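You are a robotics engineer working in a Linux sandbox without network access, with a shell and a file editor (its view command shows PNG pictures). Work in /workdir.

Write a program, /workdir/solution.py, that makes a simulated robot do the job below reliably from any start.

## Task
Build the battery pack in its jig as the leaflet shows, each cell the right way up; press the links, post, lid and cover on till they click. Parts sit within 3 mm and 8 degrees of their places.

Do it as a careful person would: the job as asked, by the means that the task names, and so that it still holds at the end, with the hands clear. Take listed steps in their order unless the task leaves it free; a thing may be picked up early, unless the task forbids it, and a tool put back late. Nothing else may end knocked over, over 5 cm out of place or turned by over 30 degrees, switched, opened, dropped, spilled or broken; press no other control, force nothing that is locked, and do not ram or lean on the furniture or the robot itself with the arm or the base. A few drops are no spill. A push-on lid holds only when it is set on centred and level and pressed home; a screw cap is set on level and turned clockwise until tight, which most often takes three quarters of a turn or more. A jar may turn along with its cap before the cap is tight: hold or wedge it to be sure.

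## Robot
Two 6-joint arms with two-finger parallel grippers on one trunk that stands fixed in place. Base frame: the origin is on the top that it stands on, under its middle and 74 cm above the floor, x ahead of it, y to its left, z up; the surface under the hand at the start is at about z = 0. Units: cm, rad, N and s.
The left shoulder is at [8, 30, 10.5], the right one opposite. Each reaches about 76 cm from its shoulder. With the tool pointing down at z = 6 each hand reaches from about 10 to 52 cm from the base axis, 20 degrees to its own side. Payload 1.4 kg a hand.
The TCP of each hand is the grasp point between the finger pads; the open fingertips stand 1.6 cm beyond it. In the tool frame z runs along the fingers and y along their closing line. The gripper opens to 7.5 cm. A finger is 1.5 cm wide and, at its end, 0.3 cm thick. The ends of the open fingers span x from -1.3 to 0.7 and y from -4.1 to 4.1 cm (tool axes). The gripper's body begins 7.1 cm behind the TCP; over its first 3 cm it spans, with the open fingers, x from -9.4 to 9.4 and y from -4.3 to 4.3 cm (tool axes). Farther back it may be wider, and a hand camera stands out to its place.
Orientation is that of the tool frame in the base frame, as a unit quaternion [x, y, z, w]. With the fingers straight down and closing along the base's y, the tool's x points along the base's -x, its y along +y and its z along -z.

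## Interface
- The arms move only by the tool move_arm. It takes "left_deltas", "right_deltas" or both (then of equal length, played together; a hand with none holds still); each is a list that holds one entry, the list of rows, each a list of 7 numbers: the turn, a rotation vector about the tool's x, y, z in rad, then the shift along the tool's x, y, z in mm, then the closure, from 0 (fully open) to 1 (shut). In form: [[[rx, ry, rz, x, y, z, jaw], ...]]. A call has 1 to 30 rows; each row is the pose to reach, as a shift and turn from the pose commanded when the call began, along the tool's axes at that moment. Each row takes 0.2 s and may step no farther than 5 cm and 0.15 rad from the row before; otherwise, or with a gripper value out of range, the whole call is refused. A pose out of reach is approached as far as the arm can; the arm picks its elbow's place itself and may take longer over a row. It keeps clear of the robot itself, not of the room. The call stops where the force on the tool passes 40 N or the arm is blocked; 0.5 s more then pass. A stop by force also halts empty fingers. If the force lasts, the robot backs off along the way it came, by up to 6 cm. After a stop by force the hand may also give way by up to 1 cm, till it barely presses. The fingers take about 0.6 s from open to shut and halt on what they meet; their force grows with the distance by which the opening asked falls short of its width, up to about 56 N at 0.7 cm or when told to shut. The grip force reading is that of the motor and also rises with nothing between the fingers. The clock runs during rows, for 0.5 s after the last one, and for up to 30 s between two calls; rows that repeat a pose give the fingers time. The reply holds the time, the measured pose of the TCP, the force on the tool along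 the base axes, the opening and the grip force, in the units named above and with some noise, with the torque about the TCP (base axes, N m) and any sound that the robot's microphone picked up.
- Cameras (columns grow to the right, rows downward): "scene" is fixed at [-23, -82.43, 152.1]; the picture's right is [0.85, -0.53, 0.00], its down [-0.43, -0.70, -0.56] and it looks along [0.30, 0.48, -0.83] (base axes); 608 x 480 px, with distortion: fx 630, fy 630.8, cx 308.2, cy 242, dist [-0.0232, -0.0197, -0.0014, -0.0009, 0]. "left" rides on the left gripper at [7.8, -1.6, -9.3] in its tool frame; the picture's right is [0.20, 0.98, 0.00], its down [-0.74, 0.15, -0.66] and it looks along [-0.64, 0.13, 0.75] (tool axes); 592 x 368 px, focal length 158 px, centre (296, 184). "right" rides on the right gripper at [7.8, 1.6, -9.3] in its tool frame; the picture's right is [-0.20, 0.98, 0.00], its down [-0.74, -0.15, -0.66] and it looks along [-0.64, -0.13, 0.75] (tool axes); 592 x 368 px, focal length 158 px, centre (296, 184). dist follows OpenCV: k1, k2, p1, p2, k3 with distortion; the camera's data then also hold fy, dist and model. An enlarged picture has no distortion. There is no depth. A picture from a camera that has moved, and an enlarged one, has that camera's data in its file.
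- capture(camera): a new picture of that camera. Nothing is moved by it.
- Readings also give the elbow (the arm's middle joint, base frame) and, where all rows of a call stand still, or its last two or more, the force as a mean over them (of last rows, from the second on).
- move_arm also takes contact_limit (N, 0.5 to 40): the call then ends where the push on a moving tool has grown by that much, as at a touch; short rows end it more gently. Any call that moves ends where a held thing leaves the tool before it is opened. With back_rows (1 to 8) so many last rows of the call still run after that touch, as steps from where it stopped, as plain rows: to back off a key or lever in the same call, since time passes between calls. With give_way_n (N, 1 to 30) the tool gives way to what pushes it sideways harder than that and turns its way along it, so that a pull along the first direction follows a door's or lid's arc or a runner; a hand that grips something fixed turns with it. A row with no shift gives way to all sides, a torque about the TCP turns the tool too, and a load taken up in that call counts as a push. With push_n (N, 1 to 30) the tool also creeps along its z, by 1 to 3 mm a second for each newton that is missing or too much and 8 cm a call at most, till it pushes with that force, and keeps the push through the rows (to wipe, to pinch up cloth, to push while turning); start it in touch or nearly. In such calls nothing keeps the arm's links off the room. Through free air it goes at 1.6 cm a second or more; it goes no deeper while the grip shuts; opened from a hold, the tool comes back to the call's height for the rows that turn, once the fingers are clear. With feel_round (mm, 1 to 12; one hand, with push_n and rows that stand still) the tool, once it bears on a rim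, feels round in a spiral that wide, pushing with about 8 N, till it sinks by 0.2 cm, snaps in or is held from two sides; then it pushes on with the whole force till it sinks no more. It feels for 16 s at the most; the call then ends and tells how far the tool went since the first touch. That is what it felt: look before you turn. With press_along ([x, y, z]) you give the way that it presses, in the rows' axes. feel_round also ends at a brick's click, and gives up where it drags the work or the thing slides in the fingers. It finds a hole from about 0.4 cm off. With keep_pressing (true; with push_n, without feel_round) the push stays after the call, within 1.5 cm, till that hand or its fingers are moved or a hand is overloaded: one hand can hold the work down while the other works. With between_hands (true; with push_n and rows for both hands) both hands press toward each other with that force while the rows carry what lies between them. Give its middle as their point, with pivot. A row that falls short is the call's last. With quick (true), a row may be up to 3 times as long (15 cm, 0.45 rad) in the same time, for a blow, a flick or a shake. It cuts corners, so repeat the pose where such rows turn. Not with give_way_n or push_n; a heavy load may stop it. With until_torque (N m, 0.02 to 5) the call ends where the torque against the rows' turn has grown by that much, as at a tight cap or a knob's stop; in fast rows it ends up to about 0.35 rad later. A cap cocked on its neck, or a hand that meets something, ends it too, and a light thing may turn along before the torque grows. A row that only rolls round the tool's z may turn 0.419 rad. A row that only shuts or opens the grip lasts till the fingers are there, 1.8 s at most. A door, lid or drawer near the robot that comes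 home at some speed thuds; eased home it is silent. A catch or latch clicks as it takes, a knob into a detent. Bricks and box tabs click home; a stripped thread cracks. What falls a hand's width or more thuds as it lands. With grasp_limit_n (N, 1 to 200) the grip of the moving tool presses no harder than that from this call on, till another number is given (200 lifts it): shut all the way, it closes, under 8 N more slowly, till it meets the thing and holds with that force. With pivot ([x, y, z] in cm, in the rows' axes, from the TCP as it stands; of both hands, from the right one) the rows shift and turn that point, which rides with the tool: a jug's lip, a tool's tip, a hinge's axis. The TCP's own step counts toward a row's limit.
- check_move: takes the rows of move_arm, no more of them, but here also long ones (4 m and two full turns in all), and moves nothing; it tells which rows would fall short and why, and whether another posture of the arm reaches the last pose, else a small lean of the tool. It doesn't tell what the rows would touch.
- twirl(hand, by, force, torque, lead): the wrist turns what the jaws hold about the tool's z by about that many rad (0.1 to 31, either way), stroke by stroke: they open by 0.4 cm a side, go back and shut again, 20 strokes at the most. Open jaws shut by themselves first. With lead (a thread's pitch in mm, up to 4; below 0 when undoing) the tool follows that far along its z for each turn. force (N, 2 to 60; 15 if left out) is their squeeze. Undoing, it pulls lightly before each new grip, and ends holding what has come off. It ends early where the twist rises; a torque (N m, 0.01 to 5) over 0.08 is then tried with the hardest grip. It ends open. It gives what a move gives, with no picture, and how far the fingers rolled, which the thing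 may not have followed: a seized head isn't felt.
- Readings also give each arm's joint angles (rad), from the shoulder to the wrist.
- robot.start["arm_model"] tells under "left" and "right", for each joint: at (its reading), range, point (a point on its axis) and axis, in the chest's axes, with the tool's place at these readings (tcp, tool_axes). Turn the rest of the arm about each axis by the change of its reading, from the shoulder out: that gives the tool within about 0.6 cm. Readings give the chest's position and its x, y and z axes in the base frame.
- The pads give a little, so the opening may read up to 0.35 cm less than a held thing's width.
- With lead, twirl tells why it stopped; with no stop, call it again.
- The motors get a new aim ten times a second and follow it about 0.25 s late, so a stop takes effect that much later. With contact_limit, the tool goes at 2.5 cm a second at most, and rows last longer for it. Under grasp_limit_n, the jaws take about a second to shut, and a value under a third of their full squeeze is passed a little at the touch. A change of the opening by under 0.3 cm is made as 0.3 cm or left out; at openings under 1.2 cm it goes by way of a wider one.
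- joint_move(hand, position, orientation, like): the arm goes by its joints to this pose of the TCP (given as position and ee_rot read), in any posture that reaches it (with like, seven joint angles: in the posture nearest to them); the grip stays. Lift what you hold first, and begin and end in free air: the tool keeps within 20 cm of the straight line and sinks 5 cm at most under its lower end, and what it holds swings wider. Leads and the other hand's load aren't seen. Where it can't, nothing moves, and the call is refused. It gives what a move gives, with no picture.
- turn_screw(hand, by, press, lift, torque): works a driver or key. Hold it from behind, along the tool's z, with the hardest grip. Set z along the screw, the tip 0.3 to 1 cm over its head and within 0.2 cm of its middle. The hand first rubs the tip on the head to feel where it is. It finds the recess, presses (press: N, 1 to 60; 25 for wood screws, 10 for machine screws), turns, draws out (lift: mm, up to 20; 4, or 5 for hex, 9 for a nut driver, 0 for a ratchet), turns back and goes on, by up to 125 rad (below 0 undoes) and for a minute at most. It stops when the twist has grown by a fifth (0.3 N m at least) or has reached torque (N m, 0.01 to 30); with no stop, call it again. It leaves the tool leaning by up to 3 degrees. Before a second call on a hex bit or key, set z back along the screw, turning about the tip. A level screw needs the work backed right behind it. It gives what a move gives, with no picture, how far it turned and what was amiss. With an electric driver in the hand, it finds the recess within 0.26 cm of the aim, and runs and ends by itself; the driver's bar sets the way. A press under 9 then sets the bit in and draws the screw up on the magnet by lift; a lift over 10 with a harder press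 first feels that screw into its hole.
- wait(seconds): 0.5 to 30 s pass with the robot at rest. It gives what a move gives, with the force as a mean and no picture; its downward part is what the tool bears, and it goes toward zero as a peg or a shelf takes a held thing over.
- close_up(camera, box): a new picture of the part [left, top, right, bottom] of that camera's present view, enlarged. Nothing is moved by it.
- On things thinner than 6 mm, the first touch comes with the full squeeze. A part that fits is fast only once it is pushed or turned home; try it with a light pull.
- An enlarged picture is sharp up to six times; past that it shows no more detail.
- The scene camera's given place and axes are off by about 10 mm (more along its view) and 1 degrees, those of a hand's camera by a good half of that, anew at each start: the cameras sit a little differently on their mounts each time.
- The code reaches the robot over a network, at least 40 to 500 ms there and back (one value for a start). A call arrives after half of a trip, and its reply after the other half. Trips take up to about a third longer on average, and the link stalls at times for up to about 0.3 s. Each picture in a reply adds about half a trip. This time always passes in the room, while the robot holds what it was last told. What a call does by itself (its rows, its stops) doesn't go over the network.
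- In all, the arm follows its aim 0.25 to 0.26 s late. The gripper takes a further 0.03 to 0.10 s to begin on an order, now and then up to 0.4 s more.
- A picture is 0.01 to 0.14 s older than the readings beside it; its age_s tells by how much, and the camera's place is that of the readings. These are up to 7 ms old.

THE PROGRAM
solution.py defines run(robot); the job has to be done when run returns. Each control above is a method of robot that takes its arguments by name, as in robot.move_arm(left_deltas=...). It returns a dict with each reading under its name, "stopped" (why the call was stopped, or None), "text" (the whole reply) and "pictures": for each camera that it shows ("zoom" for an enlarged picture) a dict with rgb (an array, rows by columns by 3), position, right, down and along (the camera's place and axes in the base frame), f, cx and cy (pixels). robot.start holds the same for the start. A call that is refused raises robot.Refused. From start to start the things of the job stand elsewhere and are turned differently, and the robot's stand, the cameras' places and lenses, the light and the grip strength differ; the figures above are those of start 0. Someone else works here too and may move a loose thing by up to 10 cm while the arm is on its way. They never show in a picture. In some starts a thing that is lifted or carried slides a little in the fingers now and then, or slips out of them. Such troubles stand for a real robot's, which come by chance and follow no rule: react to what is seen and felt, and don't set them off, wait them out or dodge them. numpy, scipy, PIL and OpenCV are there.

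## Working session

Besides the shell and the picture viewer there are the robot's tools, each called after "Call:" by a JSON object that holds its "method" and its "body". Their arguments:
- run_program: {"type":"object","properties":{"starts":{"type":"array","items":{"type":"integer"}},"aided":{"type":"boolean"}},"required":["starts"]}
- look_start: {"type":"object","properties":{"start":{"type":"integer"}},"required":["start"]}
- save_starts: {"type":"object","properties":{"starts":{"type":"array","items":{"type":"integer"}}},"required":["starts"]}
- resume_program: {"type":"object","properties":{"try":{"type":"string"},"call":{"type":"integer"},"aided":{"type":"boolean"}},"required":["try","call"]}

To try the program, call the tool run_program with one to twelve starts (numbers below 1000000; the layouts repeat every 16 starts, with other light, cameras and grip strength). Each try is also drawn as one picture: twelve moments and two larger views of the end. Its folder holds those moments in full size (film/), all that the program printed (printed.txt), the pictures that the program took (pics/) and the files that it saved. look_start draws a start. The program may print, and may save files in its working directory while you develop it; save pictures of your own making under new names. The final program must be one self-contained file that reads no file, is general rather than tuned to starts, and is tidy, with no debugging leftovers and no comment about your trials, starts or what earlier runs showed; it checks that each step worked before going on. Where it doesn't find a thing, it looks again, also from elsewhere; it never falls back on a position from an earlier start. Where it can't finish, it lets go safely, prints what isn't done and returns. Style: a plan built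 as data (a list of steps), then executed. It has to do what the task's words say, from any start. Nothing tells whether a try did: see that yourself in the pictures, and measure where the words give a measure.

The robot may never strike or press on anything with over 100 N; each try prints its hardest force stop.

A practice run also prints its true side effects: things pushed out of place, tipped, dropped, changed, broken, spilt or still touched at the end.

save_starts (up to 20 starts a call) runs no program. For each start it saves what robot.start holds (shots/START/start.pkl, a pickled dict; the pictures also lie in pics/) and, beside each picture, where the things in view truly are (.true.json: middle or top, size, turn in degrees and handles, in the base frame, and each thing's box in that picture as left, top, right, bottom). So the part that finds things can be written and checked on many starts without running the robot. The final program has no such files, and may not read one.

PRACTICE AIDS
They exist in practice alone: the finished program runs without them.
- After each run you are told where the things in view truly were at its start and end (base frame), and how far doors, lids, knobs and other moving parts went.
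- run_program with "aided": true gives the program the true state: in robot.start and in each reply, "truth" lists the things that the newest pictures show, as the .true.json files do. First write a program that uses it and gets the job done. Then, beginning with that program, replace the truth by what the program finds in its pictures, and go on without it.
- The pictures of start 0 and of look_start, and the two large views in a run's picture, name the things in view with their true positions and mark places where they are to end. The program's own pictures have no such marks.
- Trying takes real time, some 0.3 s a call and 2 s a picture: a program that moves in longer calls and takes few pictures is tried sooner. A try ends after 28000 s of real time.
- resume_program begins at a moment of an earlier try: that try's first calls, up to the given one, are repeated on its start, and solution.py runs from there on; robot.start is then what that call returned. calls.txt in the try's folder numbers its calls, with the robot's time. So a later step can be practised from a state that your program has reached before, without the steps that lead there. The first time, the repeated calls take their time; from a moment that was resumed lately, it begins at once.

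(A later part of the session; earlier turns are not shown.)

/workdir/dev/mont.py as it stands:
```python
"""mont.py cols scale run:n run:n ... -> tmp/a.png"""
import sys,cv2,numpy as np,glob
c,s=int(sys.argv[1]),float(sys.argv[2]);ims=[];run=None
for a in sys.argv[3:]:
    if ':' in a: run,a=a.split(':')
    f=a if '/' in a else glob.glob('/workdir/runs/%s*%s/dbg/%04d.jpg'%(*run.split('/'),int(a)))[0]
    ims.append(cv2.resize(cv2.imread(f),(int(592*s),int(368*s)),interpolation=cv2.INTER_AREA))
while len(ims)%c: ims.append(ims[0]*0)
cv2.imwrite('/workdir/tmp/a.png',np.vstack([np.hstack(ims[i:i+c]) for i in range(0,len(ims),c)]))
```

```bash
cd /workdir; cat src/i_skills.py src/j_plan.py
```

```text
# ---------------------------------------------------------------- doing the work

# Looks over the bench, as (heading, radius, height, roll): the ring is always taken, the rest while things are missing.
RING = [(heading, TUCKED_RADIUS, TUCKED_HEIGHT, 0) for heading in (1.25, 0.65, 0.05, -0.55)]
FARTHER = [(0.95, 32, 15, 0), (0.35, 32, 15, 0), (-0.25, 32, 15, 0), (-0.85, 28, 15, 0),
           (0.1, 38, 14, 1.5), (0.7, 38, 14, -1.5), (0.9, 22, 17, 1.7), (-0.2, 22, 17, -1.7)]
INWARD = [(heading, 17, 12.5, 0, -0.22) for heading in (1.2, 0.6, 0.0, -0.6)]
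# Where a part that sticks on its way in is tried next, aside from its line.
PECKS = [(0, 0), (0, 0), (0.17, 0), (-0.17, 0), (0, 0.17), (0, -0.17),
         (0.2, 0.2), (-0.2, -0.2), (0.2, -0.2), (-0.2, 0.2)]
ATTEMPTS, MOST_DARING = 40, 5
HARDEST_PUSH = 33


@dataclass
class Step:
    """Sets a part on its seat, a pose in the axes of the thing that takes it. At the entered height over
    its seat it is past every rim; it is then pressed till it clicks, or let go at one of the drops.
    For that, the tool should lean no more than the steepest."""
    name: str
    kind: Kind
    onto: Kind
    seat: np.ndarray
    entered: float
    clicks: bool = False
    drops: tuple = (0.0,)
    steepest: float = PI / 2


def nearest_twin(kind, pose, grip, tool):
    """Of the tool poses that hold a part at this pose, the one most like a given one."""
    options = pose @ kind.twins @ grip
    return options[length(offset(tool, options)[:, :3]).argmin()]


class Builder(Sight):
    """Carries out steps."""

    def __init__(self, robot):
        super().__init__(robot)
        self.ground = Ground(self.arms)
        self.failures, self.missed, self.daring, self.just_put = [], [], 0, None
        self.looks = [(arm, look) for looks in (FARTHER, INWARD, RING) for arm in self.arms[::-1] for look in looks]

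    def planner(self, wanted=None):
        """A planner for the bench as it is; a wanted thing that lies askew is not in its own way."""
        standing = [thing for thing in self.known()
                    if not isinstance(thing.holder, Arm) and not (thing is wanted and thing.askew)]
        return Planner(self.arms, Relief(self.ground, self.arms, standing, self.daring), self.failures, self.daring)

    def park(self, arm):
        if np.abs(arm.joints - tucked(arm, PARKED)).max() > 0.1:
            arm.follow(self.planner().route(arm, tucked(arm, PARKED)))

    def travel(self, arm, joints):
        for other in self.arms:
            if other is not arm:
                self.park(other)
        arm.follow(self.planner().route(arm, joints))

    def view(self, arm):
        """Takes in all that the camera shows: landmarks, things that have gone, things that were missing."""
        picture = self.picture(arm)
        self.ground.pictures.append((arm, arm.joints, picture))
        ranges = {thing: length(thing.middle() - arm.eye()[:3, 3]) for thing in self.known()}
        for thing, distance in ranges.items():
            if thing.kind is not CELL and distance < 60 and self.in_view(arm, picture, thing)[0] > 0.5:
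                if not self.tied(arm):
                    self.look(arm, thing)
                elif not thing.kind.grasps and distance < 45:
                    self.look(arm, thing, picture)
        if self.tied(arm):
            for thing in [thing for thing, distance in ranges.items() if thing.loose and distance < 30]:
                share, paint = self.in_view(arm, picture, thing)
                if share > 0.7 and paint < 0.1:
                    self.find_again(arm, thing)
            self.discover(arm, picture)

    def look_again(self, spot):
        """Lines up every look of both arms, first those toward a spot."""
        looks = [(arm, look) for arm in self.arms for look in RING + FARTHER + INWARD]
        middles = [carry(over_table(arm.side, *look), np.array([[-9, 0, look[2]]]))[0] for arm, look in looks]
        self.looks = [looks[index] for index in np.argsort(length(middles - spot * [1, 1, 0]))]

    def lose(self, thing):
        self.look_again(thing.middle())
        thing.pose = thing.holder = None

    def find_again(self, arm, thing):
        """Measures a loose thing afresh. It counts as missing if it cannot be made out about where it was,
        unless other looks have found it just there again and again."""
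        pose, askew, middle, picture = thing.pose, thing.askew, thing.middle(), self.close_picture(arm, thing, 1.0)
        thing.pose = None
        if not self.identify(arm, picture, thing, middle, self.at_work, pose):
            self.missed.append(middle)
            if sum(length(middle - spot) < 0.7 for spot in self.missed) > 2:
                self.lay(thing, pose, askew)
            else:
                self.look_again(middle)
        return thing.pose is not None

    def begin(self):
        for arm in self.arms:
            arm.follow([tucked(arm, PARKED / 2)])
        for arm in self.arms[::-1]:
            for heading in (PARKED / 2, 0.1, 0.5, PARKED):
                arm.follow([tucked(arm, heading)])
                if self.calibrate(arm):
                    break
            else:
                raise Trouble(f"the {arm.side} camera does not show its fingers clearly")
            arm.open_to(0)
            for heading, *_ in RING:
                arm.follow([tucked(arm, heading)])
                self.view(arm)
        self.search(*KINDS)
        self.at_work = True

    def search(self, *kinds):
        """Works through the looks that are lined up while a thing of these kinds is missing."""
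        for _ in range(len(self.looks)):
            if not any(self.missing(kind) for kind in kinds):
                return
            arm, look = self.looks.pop(0)
            with contextlib.suppress(Trouble):
                arm.open_to(0)
                self.travel(arm, backward(arm.side, over_table(arm.side, *look)))
                self.view(arm)

    def take(self, move):
        """Picks a thing up, unless a look from above shows that the plan no longer fits."""
        arm, thing, grasp = move.arm, move.thing, move.grasp
        opening = grasp.width + self.planner().opening
        arm.open_to(min(arm.gap, opening))
        self.travel(arm, raised(arm, arm.joints_for(move.tool), move.tool[Z, 3] + 7))
        arm.open_to(opening)
        self.view(arm)
        if thing.pose is None or length(thing.middle() - move.tool[:3, 3]) > thing.shape.radius + 3:
            return
        if not self.find_again(arm, thing):
            return self.view(arm)
        tool = nearest_twin(thing.kind, thing.place(), grasp.pose, move.tool)
        step = offset(move.tool, tool)
        if length(step[:3]) > 0.4 or length(step[3:]) > 3 or not self.planner(thing).fits(arm, tool, opening):
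            return
        arm.follow([arm.joints_for(above(tool, RETREAT))])
        if not (arm.feel_down(tool) and arm.reach(tool, 0.16)):
            raise Trouble(f"the fingers met something on their way to the {thing.kind.name}")
        arm.open_to(0)
        if abs(arm.gap - grasp.width) > 0.5:
            arm.open_to(opening)
            raise Trouble(f"the fingers missed the {thing.kind.name}")
        slip = nudge(offset(arm.place(), tool) * [0, 1, 0, 1, 0, 1])
        arm.held, arm.width = thing, grasp.width
        thing.holder, thing.pose, thing.askew = arm, slip @ inverse(grasp.pose), False
        arm.rise(RETREAT)
        self.look_in_hand(arm)

    def look_in_hand(self, arm):
        """Measures how the held thing sits in the fingers, between which it may have slid and turned."""
        self.refit(arm, arm.held, arm.held.pose,
                   [((0.02, turn, 0.02), (way, 0.05, way)) for turn, way in ((0.05, 0.2), (0.15, 0.45), (0.4, 0.9))])

    @staticmethod
    def let_go(arm):
        """Opens the fingers and lifts them clear of the thing."""
        top, arm.held = carry(arm.held.place(), arm.held.shape.corners)[:, Z].max(), None
        arm.relax()
        arm.open_to(arm.width + OPEN_TO_LEAVE)
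        arm.rise(RETREAT)
        if arm.place()[Z, 3] < top + 1:
            arm.follow([raised(arm, arm.joints, top + 2.5)])

    def set_down(self, move):
        """Leaves the held thing on the table."""
        arm, thing = move.arm, move.thing
        self.travel(arm, arm.joints_for(shift(z=RETREAT) @ move.tool))
        self.look_in_hand(arm)
        tool = nearest_twin(thing.kind, move.target, inverse(thing.pose), move.tool)
        rest, tool = tool @ thing.pose, eased(tool, thing.kind.give)
        sunk = max(-carry(tool @ thing.pose, thing.shape.corners)[:, Z].min(), 0)
        arm.slide(shift(z=sunk + 0.6) @ tool)
        arm.slide(shift(z=sunk - 0.25) @ tool, pace=0.3, free=False)
        self.lay(thing, rest)
        self.let_go(arm)

    def look_at_pack(self, arm, holder):
        """Measures the thing that takes a part or, if that is hidden, the one under it; tells whether it could.
        A hand that leans far over sees the base by the links on it."""
        if holder.holder:
            self.belief.loosen(holder, np.diag([0.001] * 3 + [0.02] * 3) ** 2)
        landmarks = [link for link in self.all(LINK) if link.holder is holder and arm.place()[Z, Z] > -0.75]
        seen = [self.look(arm, link) for link in landmarks] + [self.look(arm, holder, edges=0.52)]
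        return any(seen) or (holder.holder and self.look_at_pack(arm, holder.holder))

    def insert(self, move, step):
        """Lines the held part up over its seat, guides it in and presses it home, unless a look from
        above shows that the plan no longer fits."""
        arm, thing, holder = move.arm, move.thing, self.one(step.onto)
        hover = self.planner().hover(thing.kind, move.target)
        self.travel(arm, arm.joints_for(shift(z=hover - move.drop) @ move.tool))
        if not self.look_at_pack(arm, holder):
            raise Trouble(f"the {holder.kind.name} does not show clearly")
        self.look_in_hand(arm)
        seat = nearest_twin(thing.kind, holder.place() @ step.seat, inverse(thing.pose), move.tool)
        if length(offset(move.tool, shift(z=move.drop) @ seat) / [0.1, 0.1, 0.1, 0.5, 0.5, 0.5]) > 1:
            return
        arm.clicked = False
        goal = step.entered if step.clicks else move.drop + 0.12
        if not self.guide_in(arm, seat, hover - 0.5, goal, step.entered) or (step.clicks and not self.press(arm, seat)):
            arm.slide(shift(z=hover) @ seat)
            raise Trouble(f"the {thing.kind.name} does not go home")
        self.just_put = move
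        self.settle(thing, step)
        self.let_go(arm)

    def settle(self, thing, step):
        """Takes a thing to be on its seat."""
        thing.holder, thing.askew = self.one(step.onto), False
        self.unsure(thing, step.seat, (0.005,) * 3, (0.03,) * 3)

    def guide_in(self, arm, seat, height, goal, enough):
        """Brings the held part down from one height over its seat to the goal, or at least deep enough.
        Where it sticks, it is lifted a little and tried a bit aside."""
        for aside in PECKS:
            line = shift(*aside) @ seat
            arm.slide(shift(z=height) @ line)
            arm.reach(shift(z=height) @ line, 0.1)
            height = self.ease_down(arm, line, goal, enough)
            if arm.clicked or height <= max(goal, enough):
                return True
            height += 0.5
        return False

    @staticmethod
    def ease_down(arm, seat, goal, enough):
        """Lowers the held part with a light push and a stir where it sticks; gives the height that it came to."""
        stalls, height = 0, arm.place()[Z, 3] - seat[Z, 3]
        while height > goal and stalls < 1 + (height > enough) and not arm.clicked:
            before, lower = height, shift(z=max(height - 0.8, goal - 0.25)) @ seat
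            if stalls:
                arm.lean(lower, stir=0.4)
            else:
                arm.slide(lower, pace=0.4, free=False)
            height = arm.place()[Z, 3] - seat[Z, 3]
            stalls = 0 if before - height > 0.3 else stalls + 1
        return height

    @staticmethod
    def press(arm, seat):
        """Pushes down harder and harder, yielding to a strong push from the side; tells whether something clicked."""
        aside = np.zeros(2)
        with contextlib.suppress(Trouble):
            for depth in np.arange(0.6, 10, 0.6):
                if arm.clicked or length(arm.force) > HARDEST_PUSH:
                    break
                aside += 0.05 * unit(arm.force[:2]) * max(length(arm.force[:2]) - 6, 0)
                arm.lean(shift(*aside, -depth) @ seat)
        return arm.clicked

    def inspect(self, arm, thing, step):
        """Checks that a part sits on its seat; if not, it counts as loose again."""
        arm.follow([raised(arm, arm.joints, self.just_put.tool[Z, 3] + RETREAT + 3)])
        self.just_put = None
        self.look_at_pack(arm, thing.holder)
        sighting = self.refit(arm, thing, step.seat, [((0.015,) * 3, (0.05, 0.05, way)) for way in (0.2, 1.2)])
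        if not step.clicks and sighting.paint < -0.2:
            self.lose(thing)
            raise Trouble(f"the {thing.kind.name} is not where it was put")
        if not step.clicks and sighting.good and (thing.pose - step.seat)[Z, 3] > min(step.entered, 0.8):
            self.lay(thing, thing.place(), askew=True)
            raise Trouble(f"the {thing.kind.name} sits too high")
        self.settle(thing, step)

    def candidates(self, step):
        """What could serve for a step: the thing in hand, else one that is in the seat's way, else all loose ones."""
        held = [arm.held for arm in self.arms if arm.held]
        if held:
            return held
        self.search(step.kind, step.onto)
        if self.missing(step.onto):
            return []
        loose = [thing for thing in self.known() if thing.kind is step.kind and thing.loose]
        seat = self.one(step.onto).place() @ step.seat
        return [thing for thing in loose if length((thing.place() - seat)[:2, 3]) < 1.5] or loose

    def rethink(self, step, things):
        """With no way in sight, tries again with more daring; then also starts over with the parts."""
        self.failures, self.daring = [], self.daring + 1
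        if self.daring > MOST_DARING:
            raise Hopeless(f"no way was found to get the {step.kind.name} to its place")
        if not things:
            self.look_again(np.array([30, 0, 0]))
        for thing in things if self.daring % 2 == 0 else []:
            if thing.loose:
                self.lose(thing)
            else:
                self.set_down(self.planner().any_stop(thing.holder))

    def choose(self, things, goal):
        """The next move, if there is one: first for a thing that lies askew, as it may be in the way of others."""
        for thing in things:
            move = thing.askew and self.planner(thing).next_move([thing], goal)
            if move:
                return move
        return self.planner().next_move(things, goal)

    def advance(self, step):
        """Makes one move toward a step's end; tells whether the step is done."""
        if self.just_put:
            self.inspect(self.just_put.arm, self.just_put.thing, step)
            return True
        things, holder = self.candidates(step), self.one(step.onto)
        for thing in things:
            seated = alike(step.kind, thing.place(), holder.place() @ step.seat, 0.14, 0.3)
            if seated and thing.loose and not step.clicks:
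                self.settle(thing, step)
                return True
        move = things and self.choose(things, Goal(holder.place() @ step.seat, step.drops, step.steepest, step.clicks))
        if not move:
            self.rethink(step, things)
            return False
        held = move.arm.held
        try:
            if move.target is None:
                self.take(move)
            elif move.final:
                self.insert(move, step)
            else:
                self.set_down(move)
        except Trouble:
            self.failures += [move] * (1 if move.arm.dropped() else 2)
            raise
        self.failures += [move] * (move.arm.held is held)
        return False

    def recover(self):
        """Takes stock after some trouble, and draws the hands back from the work."""
        self.missed = []
        for arm in self.arms:
            if arm.dropped():
                self.lose(arm.held)
                arm.held.tumbled, arm.held = True, None
            arm.relax()
            if arm.place()[Z, 3] < 10:
                if not arm.held and arm.closure == 1:
                    arm.open_to(arm.gap + OPEN_TO_LEAVE)
                arm.follow([raised(arm, arm.joints, arm.place()[Z, 3] + RETREAT)])

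    def accomplish(self, step):
        self.failures, self.missed, self.daring, troubled = [], [], 0, False
        for _ in range(ATTEMPTS):
            try:
                if troubled:
                    self.recover()
                troubled = False
                if self.advance(step):
                    return
            except Trouble as trouble:
                print(f"{step.name}: {trouble}")
                troubled = True
        raise Hopeless("too many tries")

    def finish(self):
        """Sets down whatever is still held, and parks both arms."""
        for arm in self.arms:
            with contextlib.suppress(Trouble):
                self.recover()
                if arm.held:
                    self.set_down(self.planner().any_stop(arm))
        for arm in self.arms:
            with contextlib.suppress(Trouble):
                self.park(arm)


# ---------------------------------------------------------------- the plan

HOLE_FLOOR, CELL_TOP = 0.3, 4.6
PLUS_UP = [hole for number, hole in enumerate(HOLES) if number % 4 in (1, 2)]
MINUS_UP = [hole for hole in HOLES if hole not in PLUS_UP]
CELL_DROPS = (0.0, 1.45, 1.8)

PLAN = [
    Step("base into the jig", BASE, JIG, shift(z=0.4), entered=0.35, steepest=0.63),
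    Step("heat sensor into its hole", SENSOR, BASE, shift(*SENSOR_HOLE, 1.2), entered=1.0, drops=(0.0, 0.7)),
    *[Step(f"plus-up cell {number}", CELL, BASE, shift(*hole, HOLE_FLOOR), entered=1.9, drops=CELL_DROPS)
      for number, hole in enumerate(PLUS_UP, 1)],
    *[Step(f"minus-up cell {number}", CELL, BASE, shift(*hole, CELL_TOP) @ FLIPPED, entered=1.9, drops=CELL_DROPS)
      for number, hole in enumerate(MINUS_UP, 1)],
    *[Step(f"link {number}", LINK, BASE, shift(*fin, CELL_TOP), entered=0.45, clicks=True, steepest=0.63)
      for number, fin in enumerate(LINK_FINS, 1)],
    Step("terminal post", POST, BASE, shift(*POST_FIN, CELL_TOP), entered=0.45, clicks=True),
    Step("lid", LID, BASE, shift(z=2.4), entered=0.4, clicks=True, steepest=0.63),
    Step("contact cover", COVER, LID, shift(*POST_FIN, 4.85), entered=0.6, clicks=True, steepest=0.63),
]


def run(robot):
    builder, to_do = Builder(robot), list(PLAN)
    try:
        builder.begin()
        while to_do:
            builder.accomplish(to_do[0])
            to_do.pop(0)
    except (Trouble, Hopeless, robot.Refused) as trouble:
        print(f"Stopped: {trouble}. Not done: {', '.join(step.name for step in to_do)}.")
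    builder.finish()
```

```bash
cd /workdir; ls runs/051_start1697/dbg | sed -n 220,250p | tr '\n' ' '; python3 dev/mont.py 3 1 runs/051_start1697/dbg/0221.jpg runs/051_start1697/dbg/0223.jpg runs/051_start1697/dbg/0232.jpg runs/051_start1697/dbg/0239.jpg runs/051_start1697/dbg/0240.jpg runs/051_start1697/dbg/0241.jpg
```

```text
0219.jpg 0220.jpg 0221.jpg 0222.jpg 0223.jpg 0224.jpg 0225.jpg 0226.jpg 0227.jpg 0228.jpg 0229.jpg 0230.jpg 0231.jpg 0232.jpg 0233.jpg 0234.jpg 0235.jpg 0236.jpg 0237.jpg 0238.jpg 0239.jpg 0240.jpg 0241.jpg 0242.jpg 0243.jpg 0244.jpg 0245.jpg 0246.jpg 0247.jpg 0248.jpg 0249.jpg 
```

View /workdir/tmp/a.png

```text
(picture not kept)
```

```bash
cd /workdir; cat src/h_planner.py src/g_ground.py
```

```text
# ---------------------------------------------------------------- planning

OPEN_TO_TAKE, OPEN_TO_LEAVE = 1.5, 0.6
RETREAT = 3.0
STOP_COST = 5.0
MOST_FAILURES = 6
PARKED = -0.55


@dataclass
class Goal:
    """Where a part is to end, how far above that it may be let go, how far the tool should lean at most,
    and whether it has to be pressed."""
    pose: np.ndarray
    drops: tuple
    steepest: float
    pressed: bool

    def awkward(self, tools):
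        """Which tool poses lean too far, or would press the part far off its middle."""
        off_middle = length((tools - self.pose)[..., :2, 3]) > 3
        return (tools[..., Z, Z] > -math.cos(self.steepest)) | (off_middle & self.pressed)


@dataclass
class Move:
    """An arm's next errand: to take a thing, or to leave it at a pose (final, or a stop on the way)."""
    arm: Arm
    thing: Thing
    grasp: Grasp
    tool: np.ndarray
    target: np.ndarray = None
    drop: float = 0.0
    final: bool = False


def above(tool, height):
    """The pose from which the fingers come down: straight above, but square to their closing line."""
    way = unit(EYE[Z, :3] - tool[..., Z, Y, None] * tool[..., :3, Y])
    return shift(*np.moveaxis(height * way, -1, 0)) @ tool


def eased(tool, give):
    """A steep tool pose turned back about its pads by up to that much, and lifted a little for it."""
    lean = np.arctan2(-tool[..., Z, X], -tool[..., Z, Z])
    turn = np.clip(np.abs(lean) - 0.45, 0, give)
    return shift(z=turn) @ tool @ shift(z=1) @ spin(Y, turn * np.sign(lean)) @ shift(z=-1) if give else tool


def raised(arm, joints, height):
    """A posture lifted till the tool is that high: straight up as far as that goes, then by the shoulder
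    or, from close to the arm's axis, toward the tucked posture."""
    pose = arm.place(joints)
    for posture in arm.joints_for(shift(z=np.linspace(0, max(height - pose[Z, 3], 0), 12)) @ pose):
        if joint_room(posture) < min(0.1, joint_room(joints) - 1e-6):
            break
        joints = posture
    if length(pose[:2, 3] - arm.axis()) > TUCKED_RADIUS:
        postures = joints - np.outer(np.arange(0, min(1.0, joints[1] - LOWEST[1] - 0.1), 0.01), np.eye(6)[1])
    else:
        postures = np.linspace(joints, np.r_[tucked(arm, heading_of(arm, joints))[:5], joints[5]], 40)
    high = arm.place(postures)[:, Z, 3] > height - 0.01
    return postures[high.argmax() if high.any() else -1]


def tucked(arm, heading):
    return backward(arm.side, over_table(arm.side, heading, TUCKED_RADIUS, TUCKED_HEIGHT))


def heading_of(arm, joints):
    return float(np.clip(-SIDES[arm.side] * joints[0], -1.3, 1.25))


def swung(arm, joints):
    """The same posture, turned away from the mast."""
    return np.r_[-SIDES[arm.side] * min(heading_of(arm, joints), 0.8), joints[1:]]


class Planner:
    """Chooses arms, grasps, stops and routes for the bench as it is known just now.
    The more daring it is, the closer it comes to the robot and the less it opens the fingers."""

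    def __init__(self, arms, relief, failures, daring):
        self.arms, self.relief, self.failures = arms, relief, failures
        self.slack, self.opening = 0.12 * daring, OPEN_TO_TAKE - 0.15 * daring

    def robot_room(self, arm, joints, gaps, points):
        """How far the hand stays from its own arm and from the other, which is parked."""
        other = self.arms[arm is self.arms[0]]
        points = carry(inverse(other.foot(other.errors)), points)
        return np.min([own_room(arm, joints, gaps), column_room(other.side, tucked(other, PARKED), points) - 2.0,
                       box_room(PLATES[other.side], points) - 0.2], 0)

    def tool_costs(self, arm, tools, gaps, lift):
        """How awkward each tool pose is, coming down from that far above; infinite where it will not do."""
        costs = np.full(tools.shape[:-2], np.inf)
        some = (np.abs(tools[..., Z, Y]) < 0.48) & (tools[..., Z, Z] < -0.3)
        joints = arm.joints_for(np.stack([tools[some], above(tools[some], lift)]))
        room = joint_room(joints).min(0)
        some[some], joints, room = room > 0.07, joints[:, room > 0.07], room[room > 0.07]
        if not some.any():
            return costs
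        tools, gaps = tools[some], np.broadcast_to(gaps, some.shape)[some]
        fingers, body = hand_points(arm, joints[0], gaps)
        under, aside = self.relief.room(fingers, FINE), np.full(len(gaps), np.inf)
        close = (distances(self.arms, tools[:, :2, 3]).min(1) < 20) | (tools[:, X, 3] < 12)
        if close.any():
            points = np.concatenate([fingers[close], body[close]], 1)
            aside[close] = np.min([self.robot_room(arm, each, gaps[close], points) for each in joints[:, close]], 0)
        failed = sum(length(tools[:, :3] * [8, 8, 8, 1] - move.tool[:3] * [8, 8, 8, 1]).max(1) < 2
                     for move in self.failures if move.arm is arm)
        clear = (under > -0.1) & (aside > -self.slack) & (self.relief.room(body, NEAR) > 0.8)
        costs[some] = (np.where(clear & (failed < MOST_FAILURES), 0, np.inf)
                       + 30 * np.maximum(0.17 - under, 0) + 0.7 * (self.relief.room(fingers, NEAR) < 0.12)
                       + 4 * np.maximum(1.0 - aside, 0) ** 2 + np.clip(2.3 - self.relief.room(body, WIDE), 0, 2)
                       + 40 * np.maximum(0.3 - room, 0) ** 2 + 4 * (1 + tools[:, Z, Z]) + 0.5 * failed ** 2
                       + 10 * tools[:, Z, Y] ** 2)
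        return costs

    def fits(self, arm, tool, gap):
        return np.isfinite(self.tool_costs(arm, tool[None], gap, RETREAT)[0])

    def hold_costs(self, holds, twins, poses, openings=None, lift=RETREAT, give=0.0):
        """For each pose of a part and each hold (an arm and a grasp): the least cost, and the tool's pose for it."""
        costs, tools, openings = [], [], openings or [self.opening]
        for arm, some in itertools.groupby(holds, key=lambda hold: hold[0]):
            chosen = [grasp for _, grasp in some]
            options = eased(poses[:, None, None] @ twins[:, None] @ np.array([grasp.pose for grasp in chosen]), give)
            widths = np.array([grasp.width for grasp in chosen])
            each = np.max([self.tool_costs(arm, options, widths + opening, lift) for opening in openings], 0)
            costs.append(each.min(1))
            tools.append(np.take_along_axis(options, each.argmin(1)[:, None, :, None, None], 1)[:, 0])
        return np.concatenate(costs, 1), np.concatenate(tools, 1)

    def hover(self, kind, pose):
        """How far above this pose a part is clear of all around it."""
        return max(0.9 - self.relief.room(carry(pose, np.r_[kind.shape.corners, kind.shape.spots]) * [1, 1, 0], NEAR)
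                   - carry(pose, kind.shape.corners)[:, Z].min(), 1.2)

    def stops(self, kind, rests):
        """Groups of poses on free table at which a part can be set down, one group for each spot."""
        reach = distances(self.arms, SQUARES).min(1)
        spots = SQUARES[self.relief.bare & (reach < 48) & (reach > 16) & (SQUARES[:, X] > 14)]
        around = grid(*[np.linspace(-1, 1, 13)] * 2, [0])
        around = around[length(around) <= 1] * (kind.shape.radius + 0.5)
        spots = spots[self.relief.room(np.c_[spots, np.zeros(len(spots))][:, None] + around, WIDE) == 0]
        lies, groups = kind.turned(rests), []
        while len(spots):
            spot = spots[np.argmin(distances(self.arms, spots).max(1))]
            spots = spots[length(spots - spot) > (6 if len(lies) > 2 else 3.5)]
            groups.append(shift(*spot) @ lies)
        return groups

    def stop_move(self, arm, stops):
        """The cheapest of these stops for the thing that an arm holds, if one will do."""
        grasp = Grasp(inverse(arm.held.pose), arm.width, 0)
        costs, tools = self.hold_costs([(arm, grasp)], arm.held.kind.twins, stops, give=arm.held.kind.give)
        if np.isfinite(costs.min()):
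            return Move(arm, arm.held, grasp, tools[costs.argmin(), 0], stops[costs.argmin()])

    def any_stop(self, arm):
        """A move that rids an arm of what it holds, if need be from a little above the table."""
        stops = np.concatenate(self.stops(arm.held.kind, arm.held.kind.rests) or [[EYE]])
        for drop in (0.0, 0.5, 1.0):
            move = self.stop_move(arm, shift(z=drop) @ stops)
            if move:
                return move
        raise Trouble("there is no room on the table")

    def next_move(self, things, goal):
        """The first move on the cheapest way for one of these like things to the goal, if there is a way."""
        kind, held = things[0].kind, isinstance(things[0].holder, Arm)
        holds = [(arm, grasp) for arm in self.arms for grasp in kind.grasps]
        twins, few_twins = kind.twins, kind.twins[::3 if kind.round else 1]
        if held:
            arm = things[0].holder
            holds.append((arm, Grasp(inverse(things[0].pose), arm.width, 0)))
            taking, take_tools = np.r_[[np.inf] * (len(holds) - 1), 0][None], None
        else:
            places = np.array([thing.place() for thing in things])
            taking, take_tools = self.hold_costs(holds, twins, places)
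        own = np.array([grasp.cost for _, grasp in holds])
        lift = max(self.hover(kind, goal.pose) - min(goal.drops), RETREAT)
        ends = [self.hold_costs(holds, twins, shift(z=[drop]) @ goal.pose, (0, OPEN_TO_LEAVE),
                                max(lift - drop, RETREAT)) for drop in goal.drops]
        ending = np.concatenate([costs + drop + 3 * STOP_COST * goal.awkward(tools)
                                 for (costs, tools), drop in zip(ends, goal.drops)])
        to_go = ending.min(0)
        for rests, bearable in ((kind.rests[:kind.parks], STOP_COST + 1), (kind.rests, 8 * STOP_COST)):
            groups = self.stops(kind, rests) if len(rests) and (taking + own + to_go).min() > bearable else []
            if groups:
                stops = np.concatenate(groups)
                stopping = {give: np.concatenate([self.hold_costs(holds, few_twins, group, give=give)[0]
                                                  for group in groups]) for give in {0, kind.give}}
                regrasps = np.where(np.arange(len(holds)) < len(holds) - held, own, np.inf)
                for _ in range(4):
                    by_stop = stopping[kind.give] + STOP_COST + (stopping[0] + regrasps + to_go).min(1, keepdims=True)
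                    to_go = np.minimum(to_go, by_stop.min(0))
        totals = taking + own + to_go
        which, hold = np.unravel_index(totals.argmin(), totals.shape)
        if not np.isfinite(totals.min()):
            return None
        arm, grasp = holds[hold]
        if not held:
            return Move(arm, things[which], grasp, take_tools[which, hold])
        if ending[:, hold].min() == to_go[hold]:
            end = ending[:, hold].argmin()
            return Move(arm, things[0], grasp, ends[end][1][0, hold], goal.pose, goal.drops[end], True)
        return self.stop_move(arm, stops[by_stop[:, hold].argmin()][None])

    def route_cost(self, arm, stations):
        """How much of a route passes close to something; infinite if it passes too close."""
        joints = np.concatenate([np.linspace(start, end, int(np.abs(end - start).max() / 0.025) + 2)
                                 for start, end in zip(stations, stations[1:])])
        points = list(hand_points(arm, joints, arm.gap))
        if arm.held:
            points.append(carry(arm.place(joints) @ arm.held.pose, arm.held.shape.corners))
        points = np.concatenate(points, 1)
        near, wide = (self.relief.room(points, margin) for margin in (NEAR, WIDE))
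        aside = self.robot_room(arm, joints, arm.gap, points)
        if near.min() < 0.6 or aside.min() < -0.6 - self.slack:
            return np.inf
        return np.clip(2 - np.minimum(wide, aside), 0, 2).sum() + 0.01 * len(joints)

    def route(self, arm, end):
        """Stations from where the arm is to a posture: up, across and down, or else first swung away from the
        mast, or drawn in close to its own axis."""
        start = arm.joints
        routes = [[raised(arm, start, height), raised(arm, end, height)] for height in (11, 14, 17, 21, 25, 30)]
        routes += [[first, swung(arm, first), swung(arm, last), last] for first, last in routes] + [
            [first, tucked(arm, heading_of(arm, first)), tucked(arm, heading_of(arm, last)), last]
            for first, last in routes[1:3]]
        costs = [self.route_cost(arm, stations) + 0.1 * number for number, stations in enumerate(routes)]
        if not np.isfinite(min(costs)):
            raise Trouble("the way is blocked")
        stations = [start, *routes[np.argmin(costs)], end]
        return [one for before, one in zip(stations, stations[1:]) if np.abs(one - before).max() > 1e-6] or [end]


# ---------------------------------------------------------------- free space

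CORNER, EXTENT = np.array([-15, -100]), (95, 200)
SQUARES = grid(*map(np.arange, EXTENT)) + CORNER + 0.5
TALL, LOW = 25, 6
TUCKED_RADIUS, TUCKED_HEIGHT = 22, 17
FINE, NEAR, WIDE = range(3)
# Boxes as (front, middle, half width, top): those that the robot keeps round the arms' feet, the mast's
# foot and the mast, and the whole plate under each arm.
FRAME = np.array([[8.1, 30, 9.8, 4.33], [8.1, -30, 9.8, 4.33], [3.5, 0, 3.2, 3.5], [1.6, 0, 1.0, 99]])
PLATES = {side: np.array([[8.1, 30 * sign, 11.8, 5.5]]) for side, sign in SIDES.items()}


def distances(arms, spots):
    """How far spots on the table are from each arm's axis."""
    return length(spots[:, None] - np.array([arm.axis() for arm in arms]))


class Ground:
    """How high unknown things may stand on each square of the table: no higher than where a camera saw past."""

    def __init__(self, arms):
        self.heights = np.where(distances(arms, SQUARES).min(1) < TUCKED_RADIUS + 12, TUCKED_HEIGHT - 6, TALL)
        self.pictures = []

    def carve(self, things):
        for arm, joints, picture in self.pictures:
            eye = arm.eye(joints)
            table = cv2.medianBlur(np.uint8(picture.off_table < 3), 5) > 0
            known = picture.mask([(thing.shape.solids, inverse(eye) @ thing.place()) for thing in things], 4)
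            bare, low = (cv2.erode(np.uint8(mask & ~picture.covered), disc(2)) > 0 for mask in (table, table | known))
            for level in range(0, TALL, 3):
                points = carry(inverse(eye), np.c_[SQUARES, np.full(len(SQUARES), level)])
                pixels = picture.project(points)
                shown = picture.inside(pixels) & (points[:, Z] > 1) & (eye[Z, 3] - level > 0.3 * length(points))
                free = shown & (bare if level < LOW else low)[picture.index(pixels)]
                self.heights[free] = np.minimum(self.heights[free], level)
        self.pictures = []


class Relief:
    """The heights of all that stands on the table, by the millimetre, grown by a fine, a near and a wide margin.
    What is unknown is taken to end that much sooner than the cameras have shown."""

    def __init__(self, ground, arms, things, daring):
        ground.carve(things)
        bodies = [carry(thing.place(), solid.corners) for thing in things for solid in thing.shape.solids]
        layer = np.zeros(np.multiply(EXTENT, 10), np.uint8)
        for corners in sorted(bodies, key=lambda corners: corners[:, Z].max()):
            hull = cv2.convexHull(np.int32((corners[:, :2] - CORNER) * 10)[:, ::-1].copy())
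            cv2.fillConvexPoly(layer, hull, round(10 * corners[:, Z].max()))
        ground.heights[cv2.dilate(layer[5::10, 5::10].copy(), disc(2)).ravel() > 0] = 0
        self.bare = cv2.erode(np.uint8(ground.heights == 0).reshape(EXTENT), disc(3)).ravel() > 0
        unknown = ground.heights * (ground.heights > LOW) * (distances(arms, SQUARES).min(1) > 10)
        unknown = cv2.erode(np.uint8(unknown).reshape(EXTENT), disc(daring)).ravel()
        mast = length(SQUARES - np.mean([arm.axis() for arm in arms], 0) + [6, 0]) < 5.5 - 0.3 * daring
        unknown = np.uint8(np.where(mast, TALL, unknown)).reshape(EXTENT)
        layer, self.layers = np.maximum(layer, np.kron(unknown, np.full((10, 10), 10, np.uint8))), []
        for margin in (1, 4, 10):
            layer = cv2.dilate(layer, disc(margin))
            self.layers.append(layer)

    def room(self, points, margin):
        """How far the lowest of some points stays above what is under it."""
        layer = self.layers[margin]
        index = np.clip(((points[..., :2] - CORNER) * 10).astype(int), 0, np.subtract(layer.shape, 1))
        return (points[..., Z] - layer[index[..., 0], index[..., 1]] / 10).min(-1)


def finger_points():
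    shares = np.linspace(0, 1, 4)[:, None, None]
    outlines = [solid.outlines for solid in finger_solids(1, -6.3)]
    rings = np.concatenate([low + shares * (high - low) for low, high in outlines])
    return np.concatenate([rings.reshape(-1, 3)] + [rings[:, side] + share * (rings[:, side + 1] - rings[:, side])
                                                    for side in (0, 2) for share in (0.25, 0.5, 0.75)])


FINGER_POINTS = finger_points()
BODY_POINTS = np.r_[grid(np.linspace(-9.4, 0.9, 7), np.linspace(-4.3, 4.3, 5), [-6.3]),
                    grid([-9.4, -4.4, 0.9], [-4.3, 0, 4.3], [-9, -12, -16]),
                    grid([4, 7.3, 9.7], [-2.9, 0, 2.9], [-9.6, -12.5])]


def spread_fingers(gaps):
    return FINGER_POINTS + np.sign(FINGER_POINTS) * [0, 1, 0] * (np.reshape(gaps, (-1, 1, 1)) - 1) / 2


def hand_points(arm, joints, gaps):
    """Points on the fingers, and on the gripper's body, the camera and the wrist."""
    tools, gaps = arm.place(joints), np.reshape(gaps, (-1, 1, 1))
    body = BODY_POINTS + np.sign(BODY_POINTS) * [0, 1, 0] * np.maximum(gaps / 2 - 1.3, 0) * (BODY_POINTS[:, Z:] > -7)
    elbow, pitch, wrist = (pose[:, :3, 3] for pose in arm.foot(arm.errors) @ np.array(links(arm.side, joints)[:3]))
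    forearm = np.stack([wrist, pitch, 0.7 * pitch + 0.3 * elbow], 1) - [0, 0, 3.5]
    forearm[..., Z] += TALL * (forearm[..., Z] > TUCKED_HEIGHT + 4)
    return carry(tools, spread_fingers(gaps)), np.concatenate([carry(tools, body), forearm], 1)


def column_room(side, joints, points):
    """How far groups of points, in the robot's own axes, stay from an arm's foot, shoulder and upper arm."""
    hub = (shoulder(side) @ spin(Z, joints[..., 0]) @ shift(2))[..., None, :3, 3]
    upper = unit(links(side, joints)[0][..., None, :3, 3] - hub)
    along = np.clip(((points - hub) * upper).sum(-1, keepdims=True), 0, UPPER_ARM)
    foot = np.hypot(length(points[..., :2] - shoulder(side)[:2, 3]), np.maximum(points[..., Z] - 5, 0))
    return np.min([foot - 3.8, length(points - hub) - 4.5, length(points - hub - along * upper) - 2.4], (0, -1))


def box_room(boxes, points):
    """How far groups of points, in the robot's own axes, stay from boxes of its frame."""
    x, y, z = np.moveaxis(points[..., None], -2, 0)
    beyond = np.stack([x - boxes[:, 0], np.abs(y - boxes[:, 1]) - boxes[:, 2], z - boxes[:, 3]])
    return (np.linalg.norm(np.maximum(beyond, 0), axis=0) + np.minimum(beyond.max(0), 0)).min((-1, -2))


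def own_room(arm, joints, gaps):
    """How far the hand stays from where the robot would stop it short of itself."""
    tools = forward(arm.side, joints)
    fingers, body = carry(tools, spread_fingers(gaps)), carry(tools, np.r_[
        grid(np.linspace(-9.4, -0.2, 5), np.linspace(-4.8, 4.8, 5), [-7.1, -9, -12]),
        carry(camera_mount(arm.side), grid([-1.6, 0, 1.6], [-2, 0, 2], [-0.2, 0.6]))])
    return np.min([column_room(arm.side, joints, np.concatenate([fingers, body], 1)) - 0.5,
                   box_room(FRAME, fingers) - 1.6, box_room(FRAME, body) - 2.0], 0)
```

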